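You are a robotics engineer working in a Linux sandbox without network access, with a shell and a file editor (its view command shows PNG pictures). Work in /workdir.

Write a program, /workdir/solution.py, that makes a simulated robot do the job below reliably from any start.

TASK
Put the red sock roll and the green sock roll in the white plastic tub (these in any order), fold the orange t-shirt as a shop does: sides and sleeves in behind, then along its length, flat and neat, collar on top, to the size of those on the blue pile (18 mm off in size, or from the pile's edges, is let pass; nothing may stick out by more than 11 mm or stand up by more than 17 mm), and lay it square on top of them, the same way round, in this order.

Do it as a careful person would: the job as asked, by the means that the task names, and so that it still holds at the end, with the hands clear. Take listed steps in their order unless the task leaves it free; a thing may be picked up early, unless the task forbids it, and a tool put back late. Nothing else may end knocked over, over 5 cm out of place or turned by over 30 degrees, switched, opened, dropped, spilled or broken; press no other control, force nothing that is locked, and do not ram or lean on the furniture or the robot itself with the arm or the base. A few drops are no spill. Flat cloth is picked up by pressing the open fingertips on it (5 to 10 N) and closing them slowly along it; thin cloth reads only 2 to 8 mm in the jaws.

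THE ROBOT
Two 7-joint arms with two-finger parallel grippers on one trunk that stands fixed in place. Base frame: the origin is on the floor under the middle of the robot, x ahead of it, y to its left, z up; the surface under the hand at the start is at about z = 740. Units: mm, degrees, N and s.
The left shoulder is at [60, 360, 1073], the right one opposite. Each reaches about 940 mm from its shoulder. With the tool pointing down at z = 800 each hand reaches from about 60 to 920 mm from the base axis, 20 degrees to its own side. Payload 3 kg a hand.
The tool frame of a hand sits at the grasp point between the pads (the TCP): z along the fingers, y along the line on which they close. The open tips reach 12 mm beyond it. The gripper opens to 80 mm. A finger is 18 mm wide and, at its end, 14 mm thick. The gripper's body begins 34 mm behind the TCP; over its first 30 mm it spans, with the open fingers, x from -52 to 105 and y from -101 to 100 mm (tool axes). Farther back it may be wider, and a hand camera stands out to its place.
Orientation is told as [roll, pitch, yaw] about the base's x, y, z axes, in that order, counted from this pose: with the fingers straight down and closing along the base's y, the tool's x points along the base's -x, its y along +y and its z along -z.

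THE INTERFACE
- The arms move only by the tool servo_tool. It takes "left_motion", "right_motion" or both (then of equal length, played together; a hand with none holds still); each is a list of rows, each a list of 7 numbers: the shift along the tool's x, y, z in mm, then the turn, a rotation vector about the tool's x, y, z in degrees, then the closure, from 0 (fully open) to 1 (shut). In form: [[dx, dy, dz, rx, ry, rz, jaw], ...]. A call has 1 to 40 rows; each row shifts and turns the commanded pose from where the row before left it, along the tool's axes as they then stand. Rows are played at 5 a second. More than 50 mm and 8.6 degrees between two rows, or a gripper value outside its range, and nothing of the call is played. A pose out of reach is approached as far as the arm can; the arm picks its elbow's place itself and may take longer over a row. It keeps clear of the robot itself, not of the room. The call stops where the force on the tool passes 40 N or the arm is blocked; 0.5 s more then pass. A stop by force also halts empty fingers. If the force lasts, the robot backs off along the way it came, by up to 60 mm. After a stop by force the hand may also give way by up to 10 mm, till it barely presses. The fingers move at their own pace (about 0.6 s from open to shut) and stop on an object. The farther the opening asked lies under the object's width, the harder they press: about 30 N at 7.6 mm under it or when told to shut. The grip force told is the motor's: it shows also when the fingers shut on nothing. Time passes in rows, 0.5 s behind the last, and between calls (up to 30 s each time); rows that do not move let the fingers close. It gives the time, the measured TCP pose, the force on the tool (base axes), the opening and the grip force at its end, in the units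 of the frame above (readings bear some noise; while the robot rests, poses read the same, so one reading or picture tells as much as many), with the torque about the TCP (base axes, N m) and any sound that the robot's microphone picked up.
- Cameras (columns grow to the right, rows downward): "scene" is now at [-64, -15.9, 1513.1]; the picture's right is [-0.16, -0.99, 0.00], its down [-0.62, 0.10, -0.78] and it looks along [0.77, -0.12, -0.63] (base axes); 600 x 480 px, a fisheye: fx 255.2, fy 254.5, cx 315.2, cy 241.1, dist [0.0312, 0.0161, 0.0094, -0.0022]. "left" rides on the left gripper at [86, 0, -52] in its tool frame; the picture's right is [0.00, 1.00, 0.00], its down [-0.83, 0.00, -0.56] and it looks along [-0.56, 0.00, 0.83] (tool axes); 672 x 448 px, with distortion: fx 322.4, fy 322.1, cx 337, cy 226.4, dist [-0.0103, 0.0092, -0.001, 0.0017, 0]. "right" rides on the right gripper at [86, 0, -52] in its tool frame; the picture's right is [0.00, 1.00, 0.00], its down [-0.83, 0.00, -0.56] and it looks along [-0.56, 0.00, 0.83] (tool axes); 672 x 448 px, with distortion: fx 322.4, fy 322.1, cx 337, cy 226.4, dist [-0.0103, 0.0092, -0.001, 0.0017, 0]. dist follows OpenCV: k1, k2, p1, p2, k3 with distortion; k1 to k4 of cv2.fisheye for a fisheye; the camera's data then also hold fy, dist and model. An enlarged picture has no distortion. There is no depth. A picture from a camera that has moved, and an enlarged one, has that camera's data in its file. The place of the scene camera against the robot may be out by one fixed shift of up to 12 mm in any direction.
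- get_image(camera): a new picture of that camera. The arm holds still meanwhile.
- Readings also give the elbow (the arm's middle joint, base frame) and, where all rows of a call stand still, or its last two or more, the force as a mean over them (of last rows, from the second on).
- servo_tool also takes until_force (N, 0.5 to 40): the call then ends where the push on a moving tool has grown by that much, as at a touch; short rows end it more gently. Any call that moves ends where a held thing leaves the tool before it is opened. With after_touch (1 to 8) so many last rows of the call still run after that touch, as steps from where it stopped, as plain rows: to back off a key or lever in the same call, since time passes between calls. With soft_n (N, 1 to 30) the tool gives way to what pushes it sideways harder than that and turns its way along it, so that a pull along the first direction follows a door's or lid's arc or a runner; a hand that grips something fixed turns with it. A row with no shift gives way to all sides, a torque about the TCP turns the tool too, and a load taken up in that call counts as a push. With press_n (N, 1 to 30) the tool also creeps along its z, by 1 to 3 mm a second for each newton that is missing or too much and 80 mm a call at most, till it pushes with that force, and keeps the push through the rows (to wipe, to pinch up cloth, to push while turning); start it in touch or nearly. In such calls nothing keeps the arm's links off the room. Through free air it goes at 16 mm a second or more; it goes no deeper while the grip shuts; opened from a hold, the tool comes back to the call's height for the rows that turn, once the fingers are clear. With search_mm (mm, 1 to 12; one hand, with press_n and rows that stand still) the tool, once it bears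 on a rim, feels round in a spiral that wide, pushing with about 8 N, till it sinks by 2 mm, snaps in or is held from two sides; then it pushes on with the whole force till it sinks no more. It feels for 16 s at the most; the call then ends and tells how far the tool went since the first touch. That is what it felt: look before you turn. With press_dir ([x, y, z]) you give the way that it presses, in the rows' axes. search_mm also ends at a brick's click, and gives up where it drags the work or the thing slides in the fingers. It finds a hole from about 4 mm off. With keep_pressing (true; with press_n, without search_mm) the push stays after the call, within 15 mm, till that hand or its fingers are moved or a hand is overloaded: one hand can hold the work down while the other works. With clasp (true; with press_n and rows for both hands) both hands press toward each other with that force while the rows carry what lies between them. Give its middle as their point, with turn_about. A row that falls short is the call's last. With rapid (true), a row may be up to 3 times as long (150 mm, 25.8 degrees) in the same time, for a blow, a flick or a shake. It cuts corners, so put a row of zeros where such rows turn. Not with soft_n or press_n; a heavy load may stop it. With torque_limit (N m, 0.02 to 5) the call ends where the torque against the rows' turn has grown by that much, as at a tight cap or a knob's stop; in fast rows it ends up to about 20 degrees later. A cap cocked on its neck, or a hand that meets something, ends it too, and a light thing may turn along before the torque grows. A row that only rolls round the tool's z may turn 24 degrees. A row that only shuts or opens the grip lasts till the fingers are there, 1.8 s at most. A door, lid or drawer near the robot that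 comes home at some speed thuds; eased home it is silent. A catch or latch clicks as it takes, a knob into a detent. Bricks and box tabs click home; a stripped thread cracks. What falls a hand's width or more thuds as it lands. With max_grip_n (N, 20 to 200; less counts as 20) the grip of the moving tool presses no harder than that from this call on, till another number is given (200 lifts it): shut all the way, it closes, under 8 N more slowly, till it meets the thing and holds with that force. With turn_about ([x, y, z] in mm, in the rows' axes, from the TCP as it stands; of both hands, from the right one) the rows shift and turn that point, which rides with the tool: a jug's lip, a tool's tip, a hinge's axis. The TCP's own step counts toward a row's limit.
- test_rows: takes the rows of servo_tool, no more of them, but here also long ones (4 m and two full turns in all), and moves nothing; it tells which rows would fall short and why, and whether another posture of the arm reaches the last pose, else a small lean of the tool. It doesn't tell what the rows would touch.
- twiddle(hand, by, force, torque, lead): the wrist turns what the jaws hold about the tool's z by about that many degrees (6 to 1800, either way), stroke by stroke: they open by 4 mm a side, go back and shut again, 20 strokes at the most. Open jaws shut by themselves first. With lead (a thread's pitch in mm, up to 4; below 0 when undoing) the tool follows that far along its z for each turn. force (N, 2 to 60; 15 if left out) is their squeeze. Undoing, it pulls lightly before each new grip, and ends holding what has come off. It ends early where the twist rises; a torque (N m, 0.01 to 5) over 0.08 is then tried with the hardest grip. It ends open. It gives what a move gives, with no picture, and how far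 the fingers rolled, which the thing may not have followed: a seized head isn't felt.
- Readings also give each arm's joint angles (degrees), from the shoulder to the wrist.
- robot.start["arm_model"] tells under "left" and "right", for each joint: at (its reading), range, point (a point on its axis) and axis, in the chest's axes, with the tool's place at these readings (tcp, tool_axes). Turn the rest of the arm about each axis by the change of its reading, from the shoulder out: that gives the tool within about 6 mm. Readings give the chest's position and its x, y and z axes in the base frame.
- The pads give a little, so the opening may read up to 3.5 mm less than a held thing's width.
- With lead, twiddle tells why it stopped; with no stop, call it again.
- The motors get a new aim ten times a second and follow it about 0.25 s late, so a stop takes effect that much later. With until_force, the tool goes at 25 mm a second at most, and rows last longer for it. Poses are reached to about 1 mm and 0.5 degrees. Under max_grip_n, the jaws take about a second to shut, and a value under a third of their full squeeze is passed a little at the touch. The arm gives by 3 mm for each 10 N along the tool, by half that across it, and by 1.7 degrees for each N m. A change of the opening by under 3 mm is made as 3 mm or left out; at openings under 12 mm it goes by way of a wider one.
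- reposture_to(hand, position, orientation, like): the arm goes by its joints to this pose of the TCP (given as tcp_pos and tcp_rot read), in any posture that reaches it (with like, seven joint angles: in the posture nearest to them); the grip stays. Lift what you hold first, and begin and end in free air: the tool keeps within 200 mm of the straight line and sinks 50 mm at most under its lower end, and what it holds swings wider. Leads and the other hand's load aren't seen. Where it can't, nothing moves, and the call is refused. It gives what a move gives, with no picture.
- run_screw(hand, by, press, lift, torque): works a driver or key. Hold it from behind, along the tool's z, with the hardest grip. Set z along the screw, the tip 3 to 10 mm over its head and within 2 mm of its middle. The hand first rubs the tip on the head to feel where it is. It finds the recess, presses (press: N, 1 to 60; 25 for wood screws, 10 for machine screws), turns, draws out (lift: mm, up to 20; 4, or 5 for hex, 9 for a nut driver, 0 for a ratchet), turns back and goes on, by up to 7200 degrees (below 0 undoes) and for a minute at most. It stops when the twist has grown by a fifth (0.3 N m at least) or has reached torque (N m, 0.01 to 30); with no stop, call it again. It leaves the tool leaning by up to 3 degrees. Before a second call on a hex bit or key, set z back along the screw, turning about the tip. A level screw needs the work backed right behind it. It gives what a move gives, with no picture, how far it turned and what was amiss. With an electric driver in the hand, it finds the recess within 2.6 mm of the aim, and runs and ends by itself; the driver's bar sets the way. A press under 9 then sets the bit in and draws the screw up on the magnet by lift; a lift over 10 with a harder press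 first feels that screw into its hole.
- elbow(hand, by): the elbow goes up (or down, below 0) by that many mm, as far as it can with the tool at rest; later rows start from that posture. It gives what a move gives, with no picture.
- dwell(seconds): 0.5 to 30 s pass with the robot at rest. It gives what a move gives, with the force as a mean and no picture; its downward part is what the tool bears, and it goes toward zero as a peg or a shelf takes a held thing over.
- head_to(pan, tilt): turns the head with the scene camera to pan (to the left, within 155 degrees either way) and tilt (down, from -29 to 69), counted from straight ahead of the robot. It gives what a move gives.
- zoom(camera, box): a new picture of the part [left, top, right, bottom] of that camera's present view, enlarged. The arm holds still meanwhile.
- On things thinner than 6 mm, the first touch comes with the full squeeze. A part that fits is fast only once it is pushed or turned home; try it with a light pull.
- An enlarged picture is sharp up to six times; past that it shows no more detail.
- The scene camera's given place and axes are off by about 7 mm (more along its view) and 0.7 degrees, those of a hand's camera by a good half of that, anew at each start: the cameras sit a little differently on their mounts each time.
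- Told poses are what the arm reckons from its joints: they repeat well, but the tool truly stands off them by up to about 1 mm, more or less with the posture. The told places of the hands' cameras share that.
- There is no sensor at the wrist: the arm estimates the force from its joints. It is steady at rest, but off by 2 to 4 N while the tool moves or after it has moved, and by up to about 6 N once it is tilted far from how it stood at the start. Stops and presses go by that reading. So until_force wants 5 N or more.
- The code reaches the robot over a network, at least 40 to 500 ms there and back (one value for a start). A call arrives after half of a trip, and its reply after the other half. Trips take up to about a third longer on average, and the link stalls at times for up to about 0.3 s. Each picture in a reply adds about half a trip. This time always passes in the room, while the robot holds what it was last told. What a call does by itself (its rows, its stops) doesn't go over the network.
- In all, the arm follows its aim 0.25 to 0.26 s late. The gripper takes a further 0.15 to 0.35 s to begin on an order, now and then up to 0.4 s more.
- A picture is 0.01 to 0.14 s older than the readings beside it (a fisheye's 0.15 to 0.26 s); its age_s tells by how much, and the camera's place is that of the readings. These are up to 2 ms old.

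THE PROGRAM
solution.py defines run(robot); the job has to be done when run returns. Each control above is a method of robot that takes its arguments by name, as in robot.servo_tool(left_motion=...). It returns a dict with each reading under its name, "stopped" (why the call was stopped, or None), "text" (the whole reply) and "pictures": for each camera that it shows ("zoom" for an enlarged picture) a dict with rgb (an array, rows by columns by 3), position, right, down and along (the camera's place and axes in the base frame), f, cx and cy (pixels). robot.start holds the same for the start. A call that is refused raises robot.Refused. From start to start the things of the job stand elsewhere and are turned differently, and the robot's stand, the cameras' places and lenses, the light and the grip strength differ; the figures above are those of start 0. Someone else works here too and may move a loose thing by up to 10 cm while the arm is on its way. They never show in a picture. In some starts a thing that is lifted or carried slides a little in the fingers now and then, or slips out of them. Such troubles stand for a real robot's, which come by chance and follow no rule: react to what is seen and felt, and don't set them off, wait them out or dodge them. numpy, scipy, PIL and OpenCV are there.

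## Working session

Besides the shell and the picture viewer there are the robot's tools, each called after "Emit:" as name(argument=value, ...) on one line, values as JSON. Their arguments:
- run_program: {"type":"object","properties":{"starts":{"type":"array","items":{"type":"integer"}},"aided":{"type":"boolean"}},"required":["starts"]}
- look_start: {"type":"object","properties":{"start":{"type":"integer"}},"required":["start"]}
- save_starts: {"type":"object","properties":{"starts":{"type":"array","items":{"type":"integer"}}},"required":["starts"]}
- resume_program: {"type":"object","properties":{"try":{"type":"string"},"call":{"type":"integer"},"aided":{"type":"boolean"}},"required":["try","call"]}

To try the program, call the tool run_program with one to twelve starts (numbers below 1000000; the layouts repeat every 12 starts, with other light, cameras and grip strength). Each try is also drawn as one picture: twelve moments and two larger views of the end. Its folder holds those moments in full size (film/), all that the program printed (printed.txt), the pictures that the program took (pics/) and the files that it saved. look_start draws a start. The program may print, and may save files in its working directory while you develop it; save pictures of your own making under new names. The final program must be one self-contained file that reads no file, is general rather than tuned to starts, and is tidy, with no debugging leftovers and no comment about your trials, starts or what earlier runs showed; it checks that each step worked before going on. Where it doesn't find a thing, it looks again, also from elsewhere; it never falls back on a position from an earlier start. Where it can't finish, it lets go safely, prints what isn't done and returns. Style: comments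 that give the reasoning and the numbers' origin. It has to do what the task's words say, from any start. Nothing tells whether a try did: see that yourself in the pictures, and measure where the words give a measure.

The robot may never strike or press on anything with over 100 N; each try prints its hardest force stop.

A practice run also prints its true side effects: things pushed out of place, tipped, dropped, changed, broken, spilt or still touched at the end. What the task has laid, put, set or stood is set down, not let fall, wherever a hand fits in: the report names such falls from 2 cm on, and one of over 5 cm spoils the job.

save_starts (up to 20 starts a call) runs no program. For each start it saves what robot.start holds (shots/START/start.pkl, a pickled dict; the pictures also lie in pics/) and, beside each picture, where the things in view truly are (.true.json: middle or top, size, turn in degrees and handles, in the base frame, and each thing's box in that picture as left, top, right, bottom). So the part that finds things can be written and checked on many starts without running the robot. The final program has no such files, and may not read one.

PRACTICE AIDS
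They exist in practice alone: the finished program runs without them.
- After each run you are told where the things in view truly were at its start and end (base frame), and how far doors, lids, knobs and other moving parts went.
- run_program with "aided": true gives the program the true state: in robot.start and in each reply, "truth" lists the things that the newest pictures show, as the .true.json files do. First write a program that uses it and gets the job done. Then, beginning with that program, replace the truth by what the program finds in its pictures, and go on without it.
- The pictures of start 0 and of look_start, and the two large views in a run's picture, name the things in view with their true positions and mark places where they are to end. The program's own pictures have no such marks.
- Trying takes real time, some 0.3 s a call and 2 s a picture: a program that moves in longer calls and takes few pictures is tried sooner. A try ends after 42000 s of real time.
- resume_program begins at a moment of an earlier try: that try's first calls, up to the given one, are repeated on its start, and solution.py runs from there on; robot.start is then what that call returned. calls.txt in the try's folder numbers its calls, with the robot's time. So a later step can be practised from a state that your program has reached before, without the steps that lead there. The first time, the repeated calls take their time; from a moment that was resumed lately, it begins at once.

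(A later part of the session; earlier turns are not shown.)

```bash
cd /workdir; cat src/c_vision.py src/d_cell.py
```

```text
# ---------------------------------------------------------------- seeing
# Pictures are redrawn as plans: views from straight above of a level plane, GRID mm to a pixel,
# with the far side up and the robot's left on the left.

GRID = 1.5
PLAN_X = 1270.0 - GRID * np.arange(560)
PLAN_Y = 750.0 - GRID * np.arange(1060)


def project(picture, points):
    """Column and row at which points of the base frame appear in a picture."""
    d = np.asarray(points, float) - picture["position"]
    depth = np.maximum(d @ picture["along"], 1e-6)
    x, y = d @ picture["right"] / depth, d @ picture["down"] / depth
    if picture.get("model") == "fisheye":
        r = np.hypot(x, y) + 1e-9
        t, k = np.arctan(r), picture["dist"]
        s = t * (1 + k[0] * t ** 2 + k[1] * t ** 4 + k[2] * t ** 6 + k[3] * t ** 8) / r
        x, y = x * s, y * s
    elif "dist" in picture:
        k1, k2, p1, p2, k3 = picture["dist"]
        r2 = np.minimum(x * x + y * y, 4.0)
        s = 1 + k1 * r2 + k2 * r2 ** 2 + k3 * r2 ** 3
        x, y = (x * s + 2 * p1 * x * y + p2 * (r2 + 2 * x * x), y * s + p1 * (r2 + 2 * y * y) + 2 * p2 * x * y)
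    return picture["cx"] + picture["f"] * x, picture["cy"] + picture.get("fy", picture["f"]) * y


def to_base(rows, columns):
    return np.stack([PLAN_X[0] - GRID * np.asarray(rows), PLAN_Y[0] - GRID * np.asarray(columns)], -1)


def to_plan(points):
    """Column and row in a plan of flat points."""
    points = np.asarray(points, float)
    return np.stack([(PLAN_Y[0] - points[..., 1]) / GRID, (PLAN_X[0] - points[..., 0]) / GRID], -1)


def plan(picture, z, layer):
    """A layer (an array the size of the picture) redrawn on the level plane at height z."""
    grid = np.stack(np.broadcast_arrays(PLAN_X[:, None], PLAN_Y[None, :], z), -1).astype(np.float32)
    u, v = project(picture, grid)
    return cv2.remap(layer, u.astype(np.float32), v.astype(np.float32), cv2.INTER_LINEAR)


def unhidden(picture):
    """Pixels of a hand camera that its own open fingers, low on both sides, cannot cover."""
    v, u = np.indices(picture["rgb"].shape[:2])
    down, aside = (v - picture["cy"]) / picture["f"], np.abs(u - picture["cx"]) / picture["f"]
    return (down < 0.245) | (aside < 0.32) | (aside > 0.4 + down)


def tints(picture):
    """Log red/green, log blue/green and log brightness, each less that of the wooden top.

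    Ratios do not change in a shadow, and taking the wood's off removes the camera's colour cast.
    """
    logs = np.log(cv2.GaussianBlur(picture["rgb"], (0, 0), 0.7).astype(np.float32) + 3)
    t = np.dstack([logs[..., 0] - logs[..., 1], logs[..., 2] - logs[..., 1], logs[..., 1]])
    # The wood is sought among the pixels that show the plane of the top within the arms' reach.
    # Under all casts its ratios lie near 0.22 and -0.33, so the search starts there.
    u, v = project(picture, np.mgrid[560:1100:6, -450:350:6, TABLE:TABLE + 1].reshape(3, -1).T)
    seen = (u >= 0) & (u < t.shape[1]) & (v >= 0) & (v < t.shape[0])
    some, wood = t[v[seen].astype(int), u[seen].astype(int)], np.array([0.22, -0.33, 4.8])
    for spread in (0.13, 0.09, 0.06):
        near = (np.abs(some[:, :2] - wood[:2]).max(1) < spread) & (some[:, 2] > 4.0)
        if near.sum() > 50:
            wood = np.median(some[near], axis=0)
    return t - wood.astype(np.float32)


def coloured(picture, colour):
    """Mask of a colour. The bounds lie about half way between its tints and the wood's (0, 0)."""
    red, blue, light = np.moveaxis(tints(picture), -1, 0)
    if colour == "orange":                    # tints about (0.16, -0.41)
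        mask = (red - blue > 0.27) & (blue < -0.14) & (red > -0.02) & (red < 0.45) & (light > -2.0)
    elif colour == "red":                     # (0.73, 0.23)
        mask = (red > 0.42) & (light > -1.8)
    elif colour == "green":                   # (-0.66, -0.15)
        mask = (red < -0.3) & (blue < 0.12) & (red + blue < -0.35) & (light > -1.8)
    elif colour == "blue":                    # (-0.48, 0.6), against grey as well
        mask = (blue - red > 0.72) & (blue > 0.35)
    elif colour == "wood":
        mask = (np.abs(red) < 0.13) & (np.abs(blue) < 0.14) & (light > -1.0)
    else:                                     # white or grey, (-0.2, 0.25)
        mask = (blue - red > 0.2) & (blue - red < 0.72) & (blue > 0.08) & (light > -1.6)
    return mask.astype(np.float32)


def patches(mask, least):
    """The connected patches of a plan mask with at least that area (mm2), largest first."""
    count, labels, stats, _ = cv2.connectedComponentsWithStats(mask.astype(np.uint8), connectivity=4)
    order = sorted(range(1, count), key=lambda k: -stats[k, cv2.CC_STAT_AREA])
    return [labels == k for k in order if stats[k, cv2.CC_STAT_AREA] * GRID ** 2 >= least]


def points_of(mask):
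    return to_base(*np.nonzero(mask))


def opened(mask, size):
    disc = cv2.getStructuringElement(cv2.MORPH_ELLIPSE, (size, size))
    return cv2.morphologyEx(mask.astype(np.uint8), cv2.MORPH_OPEN, disc) > 0


def box_round(points, top):
    middle, (a, b), turn = cv2.minAreaRect(points.astype(np.float32))
    return Box(middle, wrap(turn if a >= b else turn + 90, 180), max(a, b) + GRID, min(a, b) + GRID, top)


# Colour, the lowest and highest level of its outline, its top, its rough length and width, and by
# what share these may be off. A roll is oval, so its width depends on how it lies.
THINGS = {
    "red sock roll": ("red", 754.0, 770.0, 785.0, 66.0, 42.0, 0.4),
    "green sock roll": ("green", 754.0, 770.0, 785.0, 66.0, 42.0, 0.4),
    "tub": ("grey", 750.0, 785.0, 785.0, 182.0, 129.0, 0.25),
    "basket": ("grey", 750.0, 800.0, 800.0, 310.0, 234.0, 0.15),
    "pile": ("blue", 750.0, 776.0, 781.0, 226.0, 205.0, 0.25),
    "full pile": ("blue", 750.0, 790.0, 781.0, 240.0, 214.0, 0.45),
}
# What lies in or on a thing belongs to its footprint.
CONTENTS = {"basket": ("orange",), "tub": ("red", "green"), "full pile": ("orange",)}


def find_box(picture, name, left_edge=np.inf):
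    """The footprint of a thing that is wholly in view, or None.

    Redrawn at its top's height, a thing's sides smear toward the camera; redrawn at its foot's,
    away from it. What both plans share is the footprint. Past the table's left edge lies the room,
    which is as grey as the basket.
    """
    colour, low, high, top, length, width, leeway = THINGS[name]
    mask, clear = coloured(picture, colour), unhidden(picture).astype(np.float32)
    for content in CONTENTS.get(name, ()):
        mask = np.maximum(mask, cv2.dilate(coloured(picture, content), np.ones((5, 5))))
    shared = (plan(picture, low, mask * clear) > 0.5) & (plan(picture, high, mask * clear) > 0.5) & (PLAN_Y < left_edge)
    unseen = np.minimum(plan(picture, low, clear), plan(picture, high, clear)) < 0.5
    unseen = cv2.dilate(unseen.astype(np.uint8), np.ones((5, 5))) > 0
    for patch in patches(opened(binary_fill_holes(shared), 19 if name == "basket" else 3), 0.45 * length * width):
        box = box_round(points_of(patch), top)
        # A thing that touches the edge of the view may be cut off, so its size must fit closely.
        allowed = 0.06 if (patch & unseen).any() else leeway
        if max(abs(box.length / length - 1), abs(box.width / width - 1)) < allowed:
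            return box
    return None


def table_edges(picture):
    """The front and the left edge of the top, as far as the picture shows it."""
    top = points_of(patches(opened(plan(picture, TABLE, coloured(picture, "wood")) > 0.5, 7), 0.0)[0])
    return np.percentile(top[:, 0], 0.3) - GRID, np.percentile(top[:, 1], 99.85) + GRID


def remounted(picture, error):
    """The picture's camera data corrected by a mount error (shift in mm, turn in degrees; tool axes)."""
    tool = picture["tool"]
    turn = tool @ Rotation.from_rotvec(error[3:], degrees=True).as_matrix() @ tool.T
    return dict(picture, position=picture["position"] + tool @ error[:3],
                **{axis: turn @ picture[axis] for axis in ("right", "down", "along")})


def wood_grain(picture):
    """The grain of the bare top in the plan, and where it can be trusted."""
    t = tints(picture)
    bare = (np.abs(t[..., :2]).max(-1) < 0.16) & unhidden(picture)
    bare = cv2.morphologyEx(bare.astype(np.uint8), cv2.MORPH_CLOSE, np.ones((3, 3)))
    light = plan(picture, TABLE, np.ascontiguousarray(t[..., 2]))
    trusted = cv2.erode((plan(picture, TABLE, bare.astype(np.float32)) > 0.9).astype(np.uint8), np.ones((13, 13)))
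    return (cv2.GaussianBlur(light, (0, 0), 0.8) - cv2.GaussianBlur(light, (0, 0), 4.0)) * trusted, trusted


def grain_matches(first, second, half=22, search=18):
    """Pairs of flat points that show the same spot of grain in two plans, with how sharply they fit."""
    (grain, trusted), (other, also) = first, second
    share = cv2.blur((trusted & also).astype(np.float32), (2 * half + 1, 2 * half + 1))
    edge, pairs = half + search, []
    for i in range(edge, share.shape[0] - edge, half):
        for j in range(edge, share.shape[1] - edge, half):
            if share[i, j] < 0.9:
                continue
            score = cv2.matchTemplate(other[i - edge:i + edge + 1, j - edge:j + edge + 1],
                                      grain[i - half:i + half + 1, j - half:j + half + 1], cv2.TM_CCORR_NORMED)
            r, c = np.unravel_index(np.argmax(score), score.shape)
            if score[r, c] < 0.4 or min(r, c) == 0 or max(r, c) == 2 * search:
                continue
            # A parabola through the peak gives its place between pixels and its sharpness.
            before, after = np.array([score[r - 1, c], score[r, c - 1]]), np.array([score[r + 1, c], score[r, c + 1]])
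            bend = 2 * score[r, c] - before - after + 1e-6
            shift = np.array([r, c]) - search + (after - before) / (2 * bend)
            pairs.append((to_base(i, j), to_base(i + shift[0], j + shift[1]), np.sqrt(bend)))
    return pairs


def mount_errors(pictures):
    """Each hand camera's error on its mount, from views of the top with the wrists turned differently.

    The told places are off by about 4 mm and 0.4 degrees, which is over 10 mm on the table. The
    true mounts are those with which all views put each spot of grain in the same place.
    """
    part = {"left": slice(0, 6), "right": slice(6, 12)}
    likely = np.tile([4.0] * 3 + [0.4] * 3, 2)
    errors = np.zeros(12)
    for search in (18, 5):
        views = [remounted(p, errors[part[p["hand"]]]) for p in pictures]
        grains = [wood_grain(v) for v in views]
        links = []
        for a in range(len(views)):
            for b in range(a):
                pairs = grain_matches(grains[a], grains[b], search=search)
                if pairs:
                    here, there, weight = map(np.array, zip(*pairs))
                    rays = [(np.c_[flat, np.full(len(flat), TABLE)] - views[k]["position"]) @ camera_axes(views[k])
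                            for k, flat in ((a, here), (b, there))]
                    links.append((a, b, *rays, weight))
        if not links:
            break

        def misfit(trial):
            cameras = [remounted(p, trial[part[p["hand"]]]) for p in pictures]
            rest = [(on_table(cameras[a], ra) - on_table(cameras[b], rb)) * w * 3 for a, b, ra, rb, w in links]
            return np.concatenate([r.ravel() for r in rest] + [trial / likely])

        errors = least_squares(misfit, errors, loss="cauchy" if search < 10 else "soft_l1", x_scale=likely).x
    return {hand: errors[part[hand]] for hand in HANDS}


def camera_axes(picture):
    return np.stack([picture["right"], picture["down"], picture["along"]], 1)


def on_table(picture, rays):
    rays = rays @ camera_axes(picture).T
    return picture["position"][:2] + rays[:, :2] * ((TABLE - picture["position"][2]) / rays[:, 2:])


def relief(pictures, box, level):
    """Heights above the level within a box, a millimetre to a pixel, from pictures taken some way apart.

    Each is redrawn on one plane after another. Where a plane meets the cloth, its grain agrees in all of them.
    """
    along, aside = np.mgrid[-box.length / 2:box.length / 2, -box.width / 2:box.width / 2]
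    flat = box.middle + along[..., None] * heading(box.turn) + aside[..., None] * across(heading(box.turn))
    lights = [np.log(p["rgb"].astype(np.float32).mean(2) + 3) for p in pictures]
    heights, scores = np.arange(-8.0, 72.0), []
    for height in heights:
        grains = []
        for picture, light in zip(pictures, lights):
            u, v = project(picture, np.dstack([flat, np.full(along.shape, level + height)]))
            drawn = cv2.remap(light, u.astype(np.float32), v.astype(np.float32), cv2.INTER_CUBIC)
            grain = cv2.GaussianBlur(drawn, (0, 0), 1.0) - cv2.GaussianBlur(drawn, (0, 0), 3.5)
            grains.append(grain / np.sqrt(cv2.GaussianBlur(grain * grain, (0, 0), 4.0) + 1e-6))
        scores.append(cv2.GaussianBlur(sum(grains[k] * grains[k - 1] for k in range(len(grains))), (0, 0), 6.0))
    return heights[np.argmax(scores, axis=0)], flat


# ---------------------------------------------------------------- the work place

BASKET_RISE = 0.0
CLEAR = TABLE + 115                           # tips at this height pass over all that is on the table


class Cell:
    """The robot at its table: its arms, its corrected cameras and what it has found there."""

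    def __init__(self, robot):
        self.robot = robot
        self.arms = Arms(robot)
        self.errors = {h: np.zeros(6) for h in HANDS}
        self.boxes = {}                       # where the things are now
        self.home = {}                        # where those were that have been pushed aside
        self.front = None                     # x of the table's front edge
        self.left_edge = np.inf               # y of its left edge
        self.lane = None                      # y of the middle of the shirt when it lies open
        self.hem = None                       # and of its hem

    def picture(self, hand):
        raw = self.robot.get_image(camera=hand)["pictures"][hand]
        return remounted(dict(raw, hand=hand, tool=tool_axes(self.arms.at(hand))), self.errors[hand])

    def parked(self, hand):
        """High on the hand's own side, out of the other's way."""
        return pose((500.0, 540.0 * SIDE[hand]), TABLE + 290)

    def viewpoint(self, hand, y, lean=-10.0):
        """Leaned back a little at this height, the camera sees from the table's front edge to x = 930."""
        y = np.clip(y * SIDE[hand], -100.0, 540.0) * SIDE[hand]
        return pose((670.0, y), TABLE + 363, lean=(lean, 0.0))

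    def travel(self, **goals):
        """Take empty hands to poses in free air, rising first where they are low."""
        here = {h: self.arms.at(h) for h in goals}
        low = {h: changed(p, z=CLEAR) for h, p in here.items() if p[2] < CLEAR - 5}
        self.arms.must(*([low] if low else []), goals)

    def rest(self):
        """Part the empty hands, each toward its own side, and park them with their wrists unwound."""
        self.arms.go({h: changed(p, z=max(p[2], CLEAR)) for h in HANDS for p in [self.arms.at(h)]},
                     {h: changed(p, xy=(p[0], np.clip(p[1] + 130 * SIDE[h], -540, 540)), z=max(p[2], CLEAR + 50))
                      for h in HANDS for p in [self.arms.at(h)]})
        for hand in HANDS:
            self.arms.reposture(hand, self.parked(hand), [0, -5, 0, 135, 0, 50, 0])

    def view_from(self, hand, p):
        goals, other = {hand: p}, OTHER[hand]
        if abs(self.arms.at(other)[1] - p[1]) < 330 and not self.arms.holds(other):
            goals[other] = self.parked(other)
        self.travel(**goals)
        return self.picture(hand)

    def view(self, hand, y, lean=-10.0):
        return self.view_from(hand, self.viewpoint(hand, y, lean))

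    def view_down(self, hand, xy, level):
        """A picture from 320 mm straight above a point. The lean keeps the fingers out of a folded shirt's way."""
        return self.view_from(hand, pose(xy + np.array([45.0, 0.0]), level + 230, lean=(-20.0, 0.0)))

    def find(self, name, hand, picture=None):
        """Look for a thing: in the picture at hand, where it was last seen, then along the table."""
        box = find_box(picture, name, self.left_edge) if picture else None
        places = [(hand, self.boxes[name].middle[1])] if name in self.boxes else []
        places += [(h, y * SIDE[h]) for h in (hand, OTHER[hand]) for y in (330.0, 130.0, 530.0)]
        for h, y in places:
            # The middle of the view lies at x = 770 with the hand upright, and 6.4 mm farther for each degree of lean.
            x = self.boxes[name].middle[0] if name in self.boxes else 860.0 if name == "tub" else 720.0
            first = np.clip((x - 770) / 6.4, -26.0, 14.0)
            for lean in (first, first + (12 if first > 0 else -10)):
                box = box or find_box(self.view(h, y, lean), name, self.left_edge)
        if box is None:
            raise Trouble("the %s was not found" % name)
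        if "pile" in name and name in self.boxes:     # its outline does not tell its collar from its sides
            box = box.turned_like(self.boxes[name].turn)
        self.boxes[name] = box
        return box

    def survey(self):
        """Calibrate both hand cameras on the bare middle of the table, then find its edges and the things."""
        pictures = []
        for hand in HANDS:
            side = SIDE[hand]
            for goal in (pose((640.0, 130.0 * side), TABLE + 358, 0.0, lean=(-10.0, 0.0)),
                         pose((660.0, 60.0 * side), TABLE + 218, -90.0 * side),
                         pose((705.0, 40.0 * side), TABLE + 248, -180.0 * side, lean=(25.0, 0.0))):
                self.arms.must({hand: goal, OTHER[hand]: self.parked(OTHER[hand])})
                pictures.append(self.picture(hand))
        self.errors = mount_errors(pictures)
        self.front = self.arms.front = table_edges(remounted(pictures[0], self.errors["left"]))[0]
        self.travel(**{h: self.viewpoint(h, 350.0 * SIDE[h], -6.0) for h in HANDS})
        picture = self.picture("left")
        self.left_edge = table_edges(picture)[1]
        self.find("basket", "left", picture)
        self.find("pile", "right", self.picture("right"))

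    def obstacles(self):
        return [self.boxes[name] for name in ("basket", "pile", "tub") if name in self.boxes]

    def push(self, name, hand, contact, places):
        """Bring the hand against a thing, move that through these places and look where it is.

        contact(box, play) is the hand's pose against the box, or that many mm short of it. Both
        open fingers bear on the thing, 94 mm apart, so that it takes the hand's turn as well.
        """
        box = self.boxes[name]
        self.home.setdefault(name.split()[-1], box)
        start = contact(box, 18.0)
        self.travel(**{hand: changed(start, z=CLEAR)})
        if self.arms.go({hand: changed(start, z=box.top + 32), "speed": 30}, {hand: start, "speed": 14}):
            legs = [{hand: contact(place, 0.0), "speed": 22} for place in places]
            # A light thing judders as it slides, which can trip the force stop on the way.
            if not self.arms.go({hand: contact(box, 0.0), "speed": 9}, *legs) and len(legs) == 1:
                self.arms.go(*legs)
            here = self.arms.at(hand)
            self.arms.go({hand: changed(here, xy=here[:2] + (contact(places[-1], 12.0) - contact(places[-1], 0.0))[:2])})
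            self.boxes[name] = places[-1]
        return self.find(name, hand)

    def move_basket(self, goal, within):
        """Push the empty basket away by its near wall, or draw it back by the inside of that wall."""
        def contact(box, play):
            # Half a finger is 9 mm. The tips reach 22 mm below the rim, so the body stays above it.
            beyond = -7 - play if way[0] > 0 else 20 + play
            return pose(box.middle + (beyond - box.length / 2) * heading(box.turn), box.top - 22 + BASKET_RISE * (1 if box is goal else -1), box.turn)

        for _ in range(3):
            way = goal.middle - self.boxes["basket"].middle
            if np.linalg.norm(way) > within:
                self.push("basket", "left", contact, [goal])

    def push_pile(self, name, face, aside, places):
        """Push the pile by its lower shirt, which carries what lies on it.

        The face is counted in quarter turns from the fold's, and the hand bears on it that far aside.
        """
        # The folded shirts narrow toward the fold, so their sides slant by about 4 degrees.
        slant = (0, 86, 180, -86)[face % 4]
        # The lean keeps all but the tips off the upper layers. The wrist cannot wind so far that
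        # the camera is always on the outside, and over the pile it needs more lean.
        flip, lean = (0, 15.0) if min(wrap(p.turn + slant) for p in places) > -45 else (180, 22.0)

        def contact(box, play):
            inward = wrap(box.turn + slant)
            xy = box.middle - ((112 if face % 2 else 124) + play) * heading(inward) + aside * across(heading(inward))
            return pose(xy, TABLE + 11, inward + flip, OPEN, lean * heading(inward))

        return self.push(name, "right", contact, places)

    def turn_pile(self, name, turn, side):
        """Turn the pile by pushing it in arcs along the table, to the left (side 1) or right (-1).

        It follows an arc of 210 mm radius if the hand bears 40 mm off its middle. Half way the next
        face takes over. A quarter turn takes it 300 mm along, and 35 mm toward the robot on the way left.
        """
        for _ in range(4):
            box = self.boxes[name]
            if abs(turn - box.turn) < 12:
                return
            sense = np.sign(turn - box.turn)
            face = round((90 * side - box.turn - 15 * sense) / 90)
            inward = box.turn + 90 * face
            step = sense * min(abs(turn - box.turn), 50 + 4 * side + sense * (90 * side - inward))
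            centre = box.middle + sense * 210 * across(heading(inward))
            self.push_pile(name, face, -sense * 40, [box.moved(centre - sense * 210 * across(heading(inward + t)), box.turn + t)
                                                     for t in np.linspace(0, step, 5)[1:]])

    def slide_pile(self, name, goal, within):
        """Push the pile until it is seen within that many mm of the box goal, and half as many degrees."""
        for _ in range(4):
            box = self.boxes[name]
            way = goal.middle - box.middle
            if np.linalg.norm(way) < within and abs(goal.turn - box.turn) < within / 2:
                return
            # The far face is out of reach.
            face = max((k for k in range(4) if heading(box.turn + 90 * k)[0] > -0.7), key=lambda k: way @ heading(box.turn + 90 * k))
            inward = heading(goal.turn + 90 * face)
            # It takes a run to steer the pile or to turn it. What is too much is pushed back next.
            run = max(1.5 * abs(way @ across(inward)), 2.5 * abs(goal.turn - box.turn))
            extra = max(0.0, run - way @ inward) if abs(inward[1]) > 0.7 else 0.0
            self.push_pile(name, face, 0.0, [goal.moved(goal.middle + extra * inward, goal.turn)])

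    def return_pile(self, name, goal):
        """Turn the pile back to the right if it has been turned, and push it to the goal."""
        self.travel(left=self.parked("left"))
        pile = self.boxes[name] = self.boxes["pile"]
        try:
            if abs(goal.turn - pile.turn) > 30:
                # The turn brings it up to 80 mm nearer to the table's edge, so it is first pushed outward.
                self.slide_pile(name, pile.moved((self.front + 162, pile.middle[1]), pile.turn), 20.0)
            self.turn_pile(name, goal.turn, -1)
            self.slide_pile(name, goal, 25.0)
        finally:
            self.boxes["pile"] = pile.moved(self.boxes[name].middle, self.boxes[name].turn)
```

```bash
cd /workdir; cat src/e_socks.py src/f_outline.py src/g_cloth.py
```

```text
# ---------------------------------------------------------------- socks
# The tub stands at the end of the arm's reach. The hand gets there only leaning outward, and it
# can lean only with its camera on the far side. So a roll is taken across its width with that
# lean, turned to point away from the robot and set down in one half of the tub.

SOCKS = ("red sock roll", "green sock roll")
SOCK_SLOT = 35.0                              # half a roll and some play from the tub's middle
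SOCK_FREE = 60.0                              # a roll is 53 mm wide when the jaws stop squeezing it
SOCK_OFFSET = 6.0                             # gripped this far toward its near end, for reach
SOCK_LEAN = 26.0


def over_tub(cell, hand, opening):
    """Look down into the tub from above its near side, and note where it stands now.

    A held roll hides the lower half of the picture. What is left spans 210 mm of the table, so
    a tub that was moved may take a second look from farther out or in.
    """
    tub = cell.boxes["tub"]
    out = unit(tub.middle - shoulder(hand)[:2])
    for short in (120.0, 60.0, 180.0, 230.0):
        cell.travel(**{hand: pose(tub.middle - short * out, TABLE + 310, bearing(out) - 180 * SIDE[hand], opening, 25 * out)})
        picture = cell.picture(hand)
        seen = find_box(picture, "tub")
        if seen:
            cell.boxes["tub"] = seen
            return picture
    raise Trouble("the tub is out of sight")


def socks_in_tub(cell, picture):
    """The middles of the rolls that lie in the tub."""
    inside = {}
    for name in SOCKS:
        points = points_of(opened(plan(picture, TABLE + 30, coloured(picture, THINGS[name][0])) > 0.5, 3))
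        # A wall or the other roll may hide much of a roll, whose outline has 3000 mm2.
        if len(points) * GRID ** 2 > 500 and cell.boxes["tub"].gap(np.median(points, axis=0)) < -8:
            inside[name] = np.median(points, axis=0)
    return inside


def sock_grip(cell, hand, sock, others):
    """The best grip on a roll, and whether it is across its width. Where that has no room, it is by its ends."""
    pile = cell.boxes["pile"]
    level = pile.top if pile.gap(sock.middle) < 0 else TABLE
    options = []
    for crosswise, opening, cost in ((True, 76.0, 0.0), (True, 64.0, 4.0), (False, OPEN, 25.0)):
        # The camera goes to the side that needs the least winding of the wrist.
        yaw = -100 * SIDE[hand] + wrap(sock.turn + 90 * (not crosswise) + 100 * SIDE[hand], 180)
        for lean in np.arange(SOCK_LEAN, -1.0, -2.0):
            p = reachable(hand, pose(sock.middle + crosswise * SOCK_OFFSET * heading(yaw), level + 15, yaw, opening, -lean * heading(yaw)))
            p[2] = max(p[2], touching(p, level)[2] + 3)
            # A cant lifts one finger off the roll's middle. The lean is wanted in the tub.
            cant, room = abs(p[4:6] @ across(heading(yaw))), clearance(p, cell.obstacles() + others)
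            options.append((cost + 1.5 * cant + 0.4 * (SOCK_LEAN - lean) + 6 * max(0.0, 5 - room), len(options), p, crosswise))
    return min(options)[2:]


def move_sock_aside(cell, hand, others):
    """Set the held roll down where there is room all round it, well within reach and lying along the table."""
    arms, here = cell.arms, cell.arms.at(hand)
    spots = [np.array([cell.front + x, here[1] + y]) for x in (90.0, 160.0) for y in (0.0, -100.0, 100.0, 200.0)]
    spot = max(spots, key=lambda s: min(90.0, *(box.gap(s) for box in cell.obstacles() + others)))
    down = pose(spot, TABLE + 16, 180 * round(here[3] / 180), SHUT)
    arms.must({hand: changed(down, z=CLEAR)}, {hand: changed(down, z=down[2] + 25), "speed": 25})
    arms.go({hand: down, "speed": 8}, until_force=7)
    arms.go({hand: changed(arms.at(hand), opening=OPEN)})
    return spot


def take_sock(cell, hand, name):
    """Take a roll across its width. False if the hand ends empty."""
    arms = cell.arms
    sock = cell.find(name, hand)
    for _ in range(5):
        yaw = -100 * SIDE[hand] + wrap(sock.turn + 100 * SIDE[hand], 180)
        cell.travel(**{hand: pose(sock.middle + 50 * heading(yaw), TABLE + 125, yaw, OPEN, -12 * heading(yaw))})
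        # A last look from close by, in case the roll was moved while the arm was on its way.
        picture = cell.picture(hand)
        again = find_box(picture, name)
        if again is None or np.linalg.norm(again.middle - sock.middle) > 8 or abs(wrap(again.turn - sock.turn, 180)) > 12:
            sock = cell.boxes[name] = again or cell.find(name, hand)
            continue
        other = coloured(picture, THINGS[SOCKS[name == SOCKS[0]]][0]) * unhidden(picture)
        others = [box_round(points_of(patch), again.top) for patch in patches(opened(plan(picture, TABLE + 22, other) > 0.5, 3), 400.0)]
        grip, crosswise = sock_grip(cell, hand, again, others)
        note("sock", again, *others, grip, crosswise)
        arms.must({hand: changed(grip, z=grip[2] + 50)})
        arms.go({hand: grip, "speed": 10}, until_force=10)
        if arms.at(hand)[2] < grip[2] + 8:
            arms.go({hand: changed(arms.at(hand), opening=SHUT)})
        arms.go({hand: changed(arms.at(hand), z=grip[2] + 100), "speed": 30})
        if not arms.holds(hand) or crosswise:
            return arms.holds(hand)
        cell.boxes[name] = again.moved(move_sock_aside(cell, hand, others), 90.0)
        sock = cell.find(name, hand)
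    return False


def set_sock_down(cell, hand, taken):
    """Set the held roll in the half of the tub that is free. Returns without it if it was lost."""
    arms = cell.arms
    over_tub(cell, hand, SHUT)
    tub = cell.boxes["tub"]
    along = heading(tub.turn)
    out = across(along) * np.sign(across(along) @ (tub.middle - shoulder(hand)[:2]))
    slots = [tub.middle + s * SOCK_SLOT * along for s in (-1, 1)]
    slot = max(slots, key=lambda s: min([np.linalg.norm(s - t) for t in taken] or [np.linalg.norm(s - shoulder(hand)[:2])]))
    # The tub is 119 mm wide inside and the roll 64 mm long, so the roll may lie 12 mm short of the middle.
    spot = pose(slot - (12 + SOCK_OFFSET) * out, TABLE + 19, arms.at(hand)[3], SHUT, SOCK_LEAN * out)
    spot[3] += wrap(bearing(-out) - spot[3])
    # With more lean the gripper's body comes down to the rim, and the roll is let go some mm higher.
    spot[2] += max(0.0, tub.top + 2 - body_points(reachable(hand, spot))[:, 2].min())
    arms.must({hand: changed(spot, z=TABLE + 100)}, {hand: changed(spot, z=TABLE + 68), "speed": 20})
    if arms.holds(hand):
        arms.go({hand: spot, "speed": 8}, until_force=7)
        arms.go({hand: changed(arms.at(hand), opening=SOCK_FREE)})
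    arms.must({hand: changed(arms.at(hand), z=CLEAR), "speed": 25})


def put_socks_away(cell, hand="right"):
    cell.find("tub", hand)
    inside = {}
    for attempt in range(8):
        left_out = [name for name in SOCKS if name not in inside]
        if not left_out:
            return
        name = left_out[attempt % len(left_out)]
        try:
            if take_sock(cell, hand, name):
                set_sock_down(cell, hand, list(inside.values()))
        except Trouble as trouble:
            print("socks:", trouble)
        if cell.arms.holds(hand):
            move_sock_aside(cell, hand, [])
        inside = socks_in_tub(cell, over_tub(cell, hand, OPEN))
    raise Trouble("the sock rolls are not both in the tub")


# ---------------------------------------------------------------- the shirt's outline
# Points of the flat shirt are given as (aside, down): mm from its middle line and from the line
# through the collar's tips. The figures are measured on pictures of the shirt lying flat.

NECK = [(0, 18), (30, 13), (57, 0), (69, 11)]
SHOULDER = [(152, 44), (215, 80)]
CUFF = [(273, 127), (222, 212)]
HALF_WIDTH, LENGTH = 180.0, 485.0


def mirrored(points):
    return [(-aside, down) for aside, down in reversed(points)]


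# Stretches of the outline, all running round the shirt the same way, for the side with aside > 0.
TOP_PART = mirrored(NECK[1:]) + NECK + SHOULDER
SLEEVE_PART = NECK + SHOULDER + CUFF
HEM_PART = [(HALF_WIDTH, LENGTH - 140), (HALF_WIDTH, LENGTH), (HALF_WIDTH - 170, LENGTH)]


class Lie:
    """How a flat part of the shirt lies: where its pattern's origin is, and the bearing of "down"."""

    def __init__(self, origin, turn, misfit=0.0):
        self.origin, self.turn, self.misfit = np.asarray(origin, float), turn, misfit

    def at(self, points):
        points = np.asarray(points, float)
        return self.origin + points[..., 1:] * heading(self.turn) - points[..., :1] * across(heading(self.turn))

    def pattern(self, points):
        d = np.asarray(points, float) - self.origin
        return np.stack([-d @ across(heading(self.turn)), d @ heading(self.turn)], -1)


class Sight:
    """The shirt as one picture shows it on the level plane at height z."""

    def __init__(self, picture, z, front):
        self.picture, self.z, self.front = picture, z, front
        found = patches(opened(plan(picture, z, coloured(picture, "orange")) > 0.5, 3), 2500.0)
        if not found:
            raise Trouble("the shirt is not in view")
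        self.mask = found[0]
        self.points = points_of(self.mask)
        # Where the cloth hangs over the table's edge or leaves the picture, its outline tells nothing.
        shown = plan(picture, z, unhidden(picture).astype(np.float32)) > 0.9
        self.known = (cv2.erode(shown.astype(np.uint8), np.ones((5, 5))) > 0) & (PLAN_X[:, None] > front)
        depth = [cv2.distanceTransform(m.astype(np.uint8), cv2.DIST_L2, 5) for m in (~self.mask, self.mask)]
        self.outside = GRID * (depth[0] - depth[1] + self.mask - 0.5)
        contours = cv2.findContours(self.mask.astype(np.uint8), cv2.RETR_EXTERNAL, cv2.CHAIN_APPROX_NONE)[0]
        columns, rows = max(contours, key=len)[:, 0].T
        self.rim = to_base(rows, columns)[self.known[rows, columns]]

    def _errors(self, points, wanted, order):
        """By how much points are farther out of the cloth than wanted. Unseen ones count as 6 mm."""
        columns, rows = np.moveaxis(to_plan(points), -1, 0)
        error = map_coordinates(self.outside, [rows, columns], order=order, mode="nearest") - wanted
        return np.where(map_coordinates(self.known, [rows, columns], order=0), error, 6.0)

    def fit(self, part, side, turn, leeway):
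        """The lie at which a stretch of the pattern, on that side (1 or -1), best follows the outline.

        Probes 4 mm inside and outside of the stretch are tried all along the outline and at all
        turns within the leeway, and the best tries are refined. The misfit is their mean error in mm.
        """
        corners = np.array(part, float)
        run = np.r_[0.0, np.cumsum(np.linalg.norm(np.diff(corners, axis=0), axis=1))]
        line = np.stack([np.interp(np.arange(0.0, run[-1], 8.0), run, c) for c in corners.T], 1)
        step = np.gradient(line, axis=0)
        outward = np.c_[step[:, 1], -step[:, 0]] / np.linalg.norm(step, axis=1)[:, None]
        probes = np.vstack([line + 4 * outward, line - 4 * outward]) * (side, 1)
        wanted = np.repeat([4.0, -4.0], len(line))
        anchor = line[len(line) // 4] * (side, 1)
        tries = []
        for angle in np.arange(turn - leeway, turn + leeway + 1, 5.0):
            shape = Lie((0, 0), angle).at(probes - anchor)
            cost = np.minimum(np.abs(self._errors(self.rim[::3, None] + shape, wanted, 0)), 12).mean(1)
            tries.append((cost.min(), *self.rim[::3][cost.argmin()], angle))
        lies = []
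        for _, *guess in sorted(tries)[:3]:
            best = least_squares(lambda g: self._errors(Lie(g[:2], g[2]).at(probes - anchor), wanted, 1), guess,
                                 loss="cauchy", f_scale=2.0, x_scale=(1, 1, 0.4), max_nfev=20)
            lies.append(Lie(Lie(best.x[:2], best.x[2]).at(-anchor), best.x[2], np.minimum(np.abs(best.fun), 12).mean()))
        return min(lies, key=lambda lie: lie.misfit)

    def tip(self, direction):
        """The shirt's farthest point that way over the table, and the direction from it into the cloth."""
        reach = self.points @ direction - 1000 * (self.points[:, 0] < self.front + 8)
        tip = self.points[reach > reach.max() - 3].mean(0)
        return tip, unit(self.points[np.linalg.norm(self.points - tip, axis=1) < 45].mean(0) - tip)

    def edge(self, lie, side, begin, end):
        """How far aside, at those two distances down, the straight line along one long edge runs."""
        aside, down = lie.pattern(self.points).T
        steps = np.arange(begin, end, 10.0)
        bands = [(d + 5, (side * aside[(down >= d) & (down < d + 10)]).max()) for d in steps if ((down >= d) & (down < d + 10)).any()]
        if len(bands) < 5:
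            raise Trouble("the shirt is not where its outline said")
        at, reach = np.array(bands).T
        line = least_squares(lambda k: np.interp(at, (begin, end), k) - reach, [np.median(reach)] * 2, loss="cauchy", f_scale=2.0)
        return side * line.x

    def ends(self, lie, aside):
        """How far down the cloth begins and ends on the line that far aside."""
        across_line, down = lie.pattern(self.points).T
        down = down[np.abs(across_line - aside) < 4]
        if len(down) < 100:
            raise Trouble("the shirt is not where its outline said")
        return np.percentile(down, [0.2, 99.8]) + (-GRID / 2, GRID / 2)

    def sides(self, box):
        """How far the cloth reaches from the box's middle along each of its four sides, in bands of 10 mm.

        The corners, which are round, are left out.
        """
        along, aside = box.local(self.points)
        profiles = []
        for out, by, size in ((along, aside, box.width), (aside, along, box.length), (-along, aside, box.width), (-aside, along, box.length)):
            bands = np.linspace(25 - size / 2, size / 2 - 25, 18)
            profiles.append([out[np.abs(by - band) < 6].max(initial=0.0) + GRID / 2 for band in bands])
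        return np.array(profiles)

    def ring(self, lie):
        """How much darker than the cloth beside it the seam is that only the front's collar has.

        That seam follows an ellipse 67 mm wide and 70 mm deep. It is sought within 8 mm of there,
        on the near side only, since a folded sleeve may lie on the other.
        """
        light = np.log(cv2.GaussianBlur(self.picture["rgb"][..., 1].astype(np.float32), (0, 0), 0.5) + 3)
        angles = np.radians(np.arange(-62.0, 0.0, 1.0))
        shifts = np.mgrid[-8:9:1.0, -3:14:1.0].reshape(2, -1).T[:, None]

        def along(grown):
            flat = lie.at(shifts + np.c_[(67 + grown) * np.sin(angles), (70 + grown) * np.cos(angles)])
            columns, rows = project(self.picture, np.dstack([flat, np.full(flat.shape[:2], self.z)]))
            return map_coordinates(light, [rows, columns], order=1, mode="nearest")

        return np.clip((along(-4.0) + along(9.0)) / 2 - along(0.0), -0.1, 0.1).mean(1).max()


# ---------------------------------------------------------------- handling cloth

PINCH_FORCE = 8.0                             # flat cloth wants 5 to 10 N
PINCH = 40.0                                  # opening that gathers a ridge of 20 mm between the pads
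RIDGE = PINCH / 2
LOOSE = 48.0                                  # opening that lets a bunch of cloth go
AJAR = 16.0                                   # and one that just frees a ridge
LAYING_CANT, STROKE = 21.0, 45.0              # let go upright, a pinched edge stays standing or rolls back
PLY = 0.95                                    # what each ply of cloth adds to the reading of shut jaws


def pinch_pose(cell, hand, xy, ridge, opening=PINCH, slack=0.0, level=TABLE):
    """The best pose that pinches up a ridge with about that bearing at the flat point xy.

    The hand leans where reach or the things on the table ask for it, rather about the line of
    closing than along it, since both tips should touch.
    """
    options = [(abs(tilt) + 3 * abs(cant) + 0.8 * abs(off) + 0.1 * abs(yaw - ridge), yaw, tilt, cant)
               for off in np.arange(-slack, slack + 1, 10.0) for k in range(-2, 3)
               for yaw in [ridge + off + 180 * k] if yaw_fits(hand, xy, yaw)
               for tilt in range(-36, 21, 4) for cant in (-12, -6, 0, 6, 12)]
    for _, yaw, tilt, cant in sorted(options):
        p = touching(pose(xy, level, yaw, opening, tilt * heading(yaw) + cant * across(heading(yaw))), level)
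        if wrist_distance(hand, p) <= WRIST_REACH and clearance(p, cell.obstacles()) >= 5:
            return p
    raise Trouble("the %s hand cannot pinch at %s" % (hand, np.round(xy)))


def pinch(cell, plies=4, **grips):
    """Press the open tips on the cloth and shut them. A hand that caught too little tries again, wider and slower.

    A ridge of both the shirt's front and back has four plies. Held by one of them, the other would slide askew.
    """
    arms = cell.arms

    def above(height, speed):
        return {**{h: drawn_back(p, height) for h, p in grips.items()}, "speed": speed}

    arms.must(above(85, ROW_SHIFT), above(35, 25), above(8, 14))
    used = {}
    for closing_rows, wider in ((1, 8.0), (3, 18.0), (3, None)):
        here = {h: arms.at(h) for h in grips}
        used.update({h: p[6] for h, p in here.items()})
        # Pressing creeps at 16 mm a second or more. Seven rows cover the last 8 mm and build up the force.
        if not arms.go({**here, "rows": 7}, {**{h: changed(p, opening=SHUT) for h, p in here.items()}, "rows": closing_rows},
                       press_n=PINCH_FORCE):
            arms.go({h: changed(arms.at(h), opening=SHUT) for h in grips})
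        least = (plies - 1) * PLY if wider else 0.0
        grips = {h: p for h, p in grips.items() if not arms.holds(h) or arms.width(h) < least}
        if not grips:
            return used
        if wider:
            opened_wider = {h: changed(arms.at(h), opening=min(p[6] + wider, OPEN)) for h, p in grips.items()}
            arms.go({h: drawn_back(changed(p, opening=SHUT), 4) for h, p in opened_wider.items()},
                    {h: drawn_back(p, 4) for h, p in opened_wider.items()}, {h: drawn_back(p, 8) for h, p in opened_wider.items()})
    raise Trouble("a pinch caught no cloth")


def pinch_tip(cell, hand, tip, inward):
    """Take a corner of the shirt, with the ridge running into the cloth."""
    ridge = -90 * SIDE[hand] + wrap(bearing(inward) + 90 * SIDE[hand])
    pinch(cell, **{hand: pinch_pose(cell, hand, tip + 17 * inward, ridge, 46.0, slack=40.0)})


def carry(cell, *legs, **options):
    """Move hands that hold the shirt, and make sure that they still do."""
    holding = [h for h in HANDS if cell.arms.holds(h)]
    done = cell.arms.go(*legs, **options)
    if not all(cell.arms.holds(h) for h in holding if cell.arms.opening[h] == SHUT):
        raise Trouble("the shirt slipped out of the fingers")
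    if not done and not options:
        raise Trouble("a move with the shirt was cut short: %s" % (cell.arms.now["stopped"] or "out of reach"))
    return done


def release(poses):
    """The legs that let the cloth go at these poses and rise from it."""
    loose = {h: changed(p, opening=LOOSE) for h, p in poses.items() if h in HANDS}
    return [loose, {**{h: changed(p, z=p[2] + 40) for h, p in loose.items()}, "speed": 20},
            {h: changed(p, z=max(p[2] + 60, CLEAR)) for h, p in loose.items()}]


def canted(leg, forward, share=1.0):
    """The leg with the wrists leading that way, which tips the pinched edge forward."""
    return {**leg, **{h: changed(leg[h], lean=leg[h][4:6] - share * LAYING_CANT * forward) for h in HANDS}}


def lay_off(leg, forward):
    """The legs that let a fold's edge go from canted hands, so that it falls that way.

    As the fingers open, the hands move on, and the rear finger, which is the higher one, strokes the edge down.
    """
    ajar = {h: changed(leg[h], opening=AJAR) for h in HANDS}
    wide = {h: changed(p, xy=p[:2] + STROKE * forward, opening=AJAR + 40) for h, p in ajar.items()}
    return [ajar, {**wide, "rows": 3}, {**{h: changed(p, z=p[2] + 40) for h, p in wide.items()}, "speed": 16},
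            {h: changed(p, z=p[2] + 105) for h, p in wide.items()}]


def keep_one(cell):
    """Open and park the hands, but for one that has hold of the shirt. Returns that hand, or None."""
    arms = cell.arms
    kept = next((h for h in HANDS if arms.holds(h)), None)
    arms.go({h: changed(arms.at(h), opening=OPEN) for h in HANDS if h != kept})
    if kept:
        cell.travel(**{OTHER[kept]: cell.parked(OTHER[kept])})
    else:
        cell.rest()
    return kept


def look(cell, hand, y, z=TABLE + 3):
    return Sight(cell.view(hand, y), z, cell.front + 4)
```

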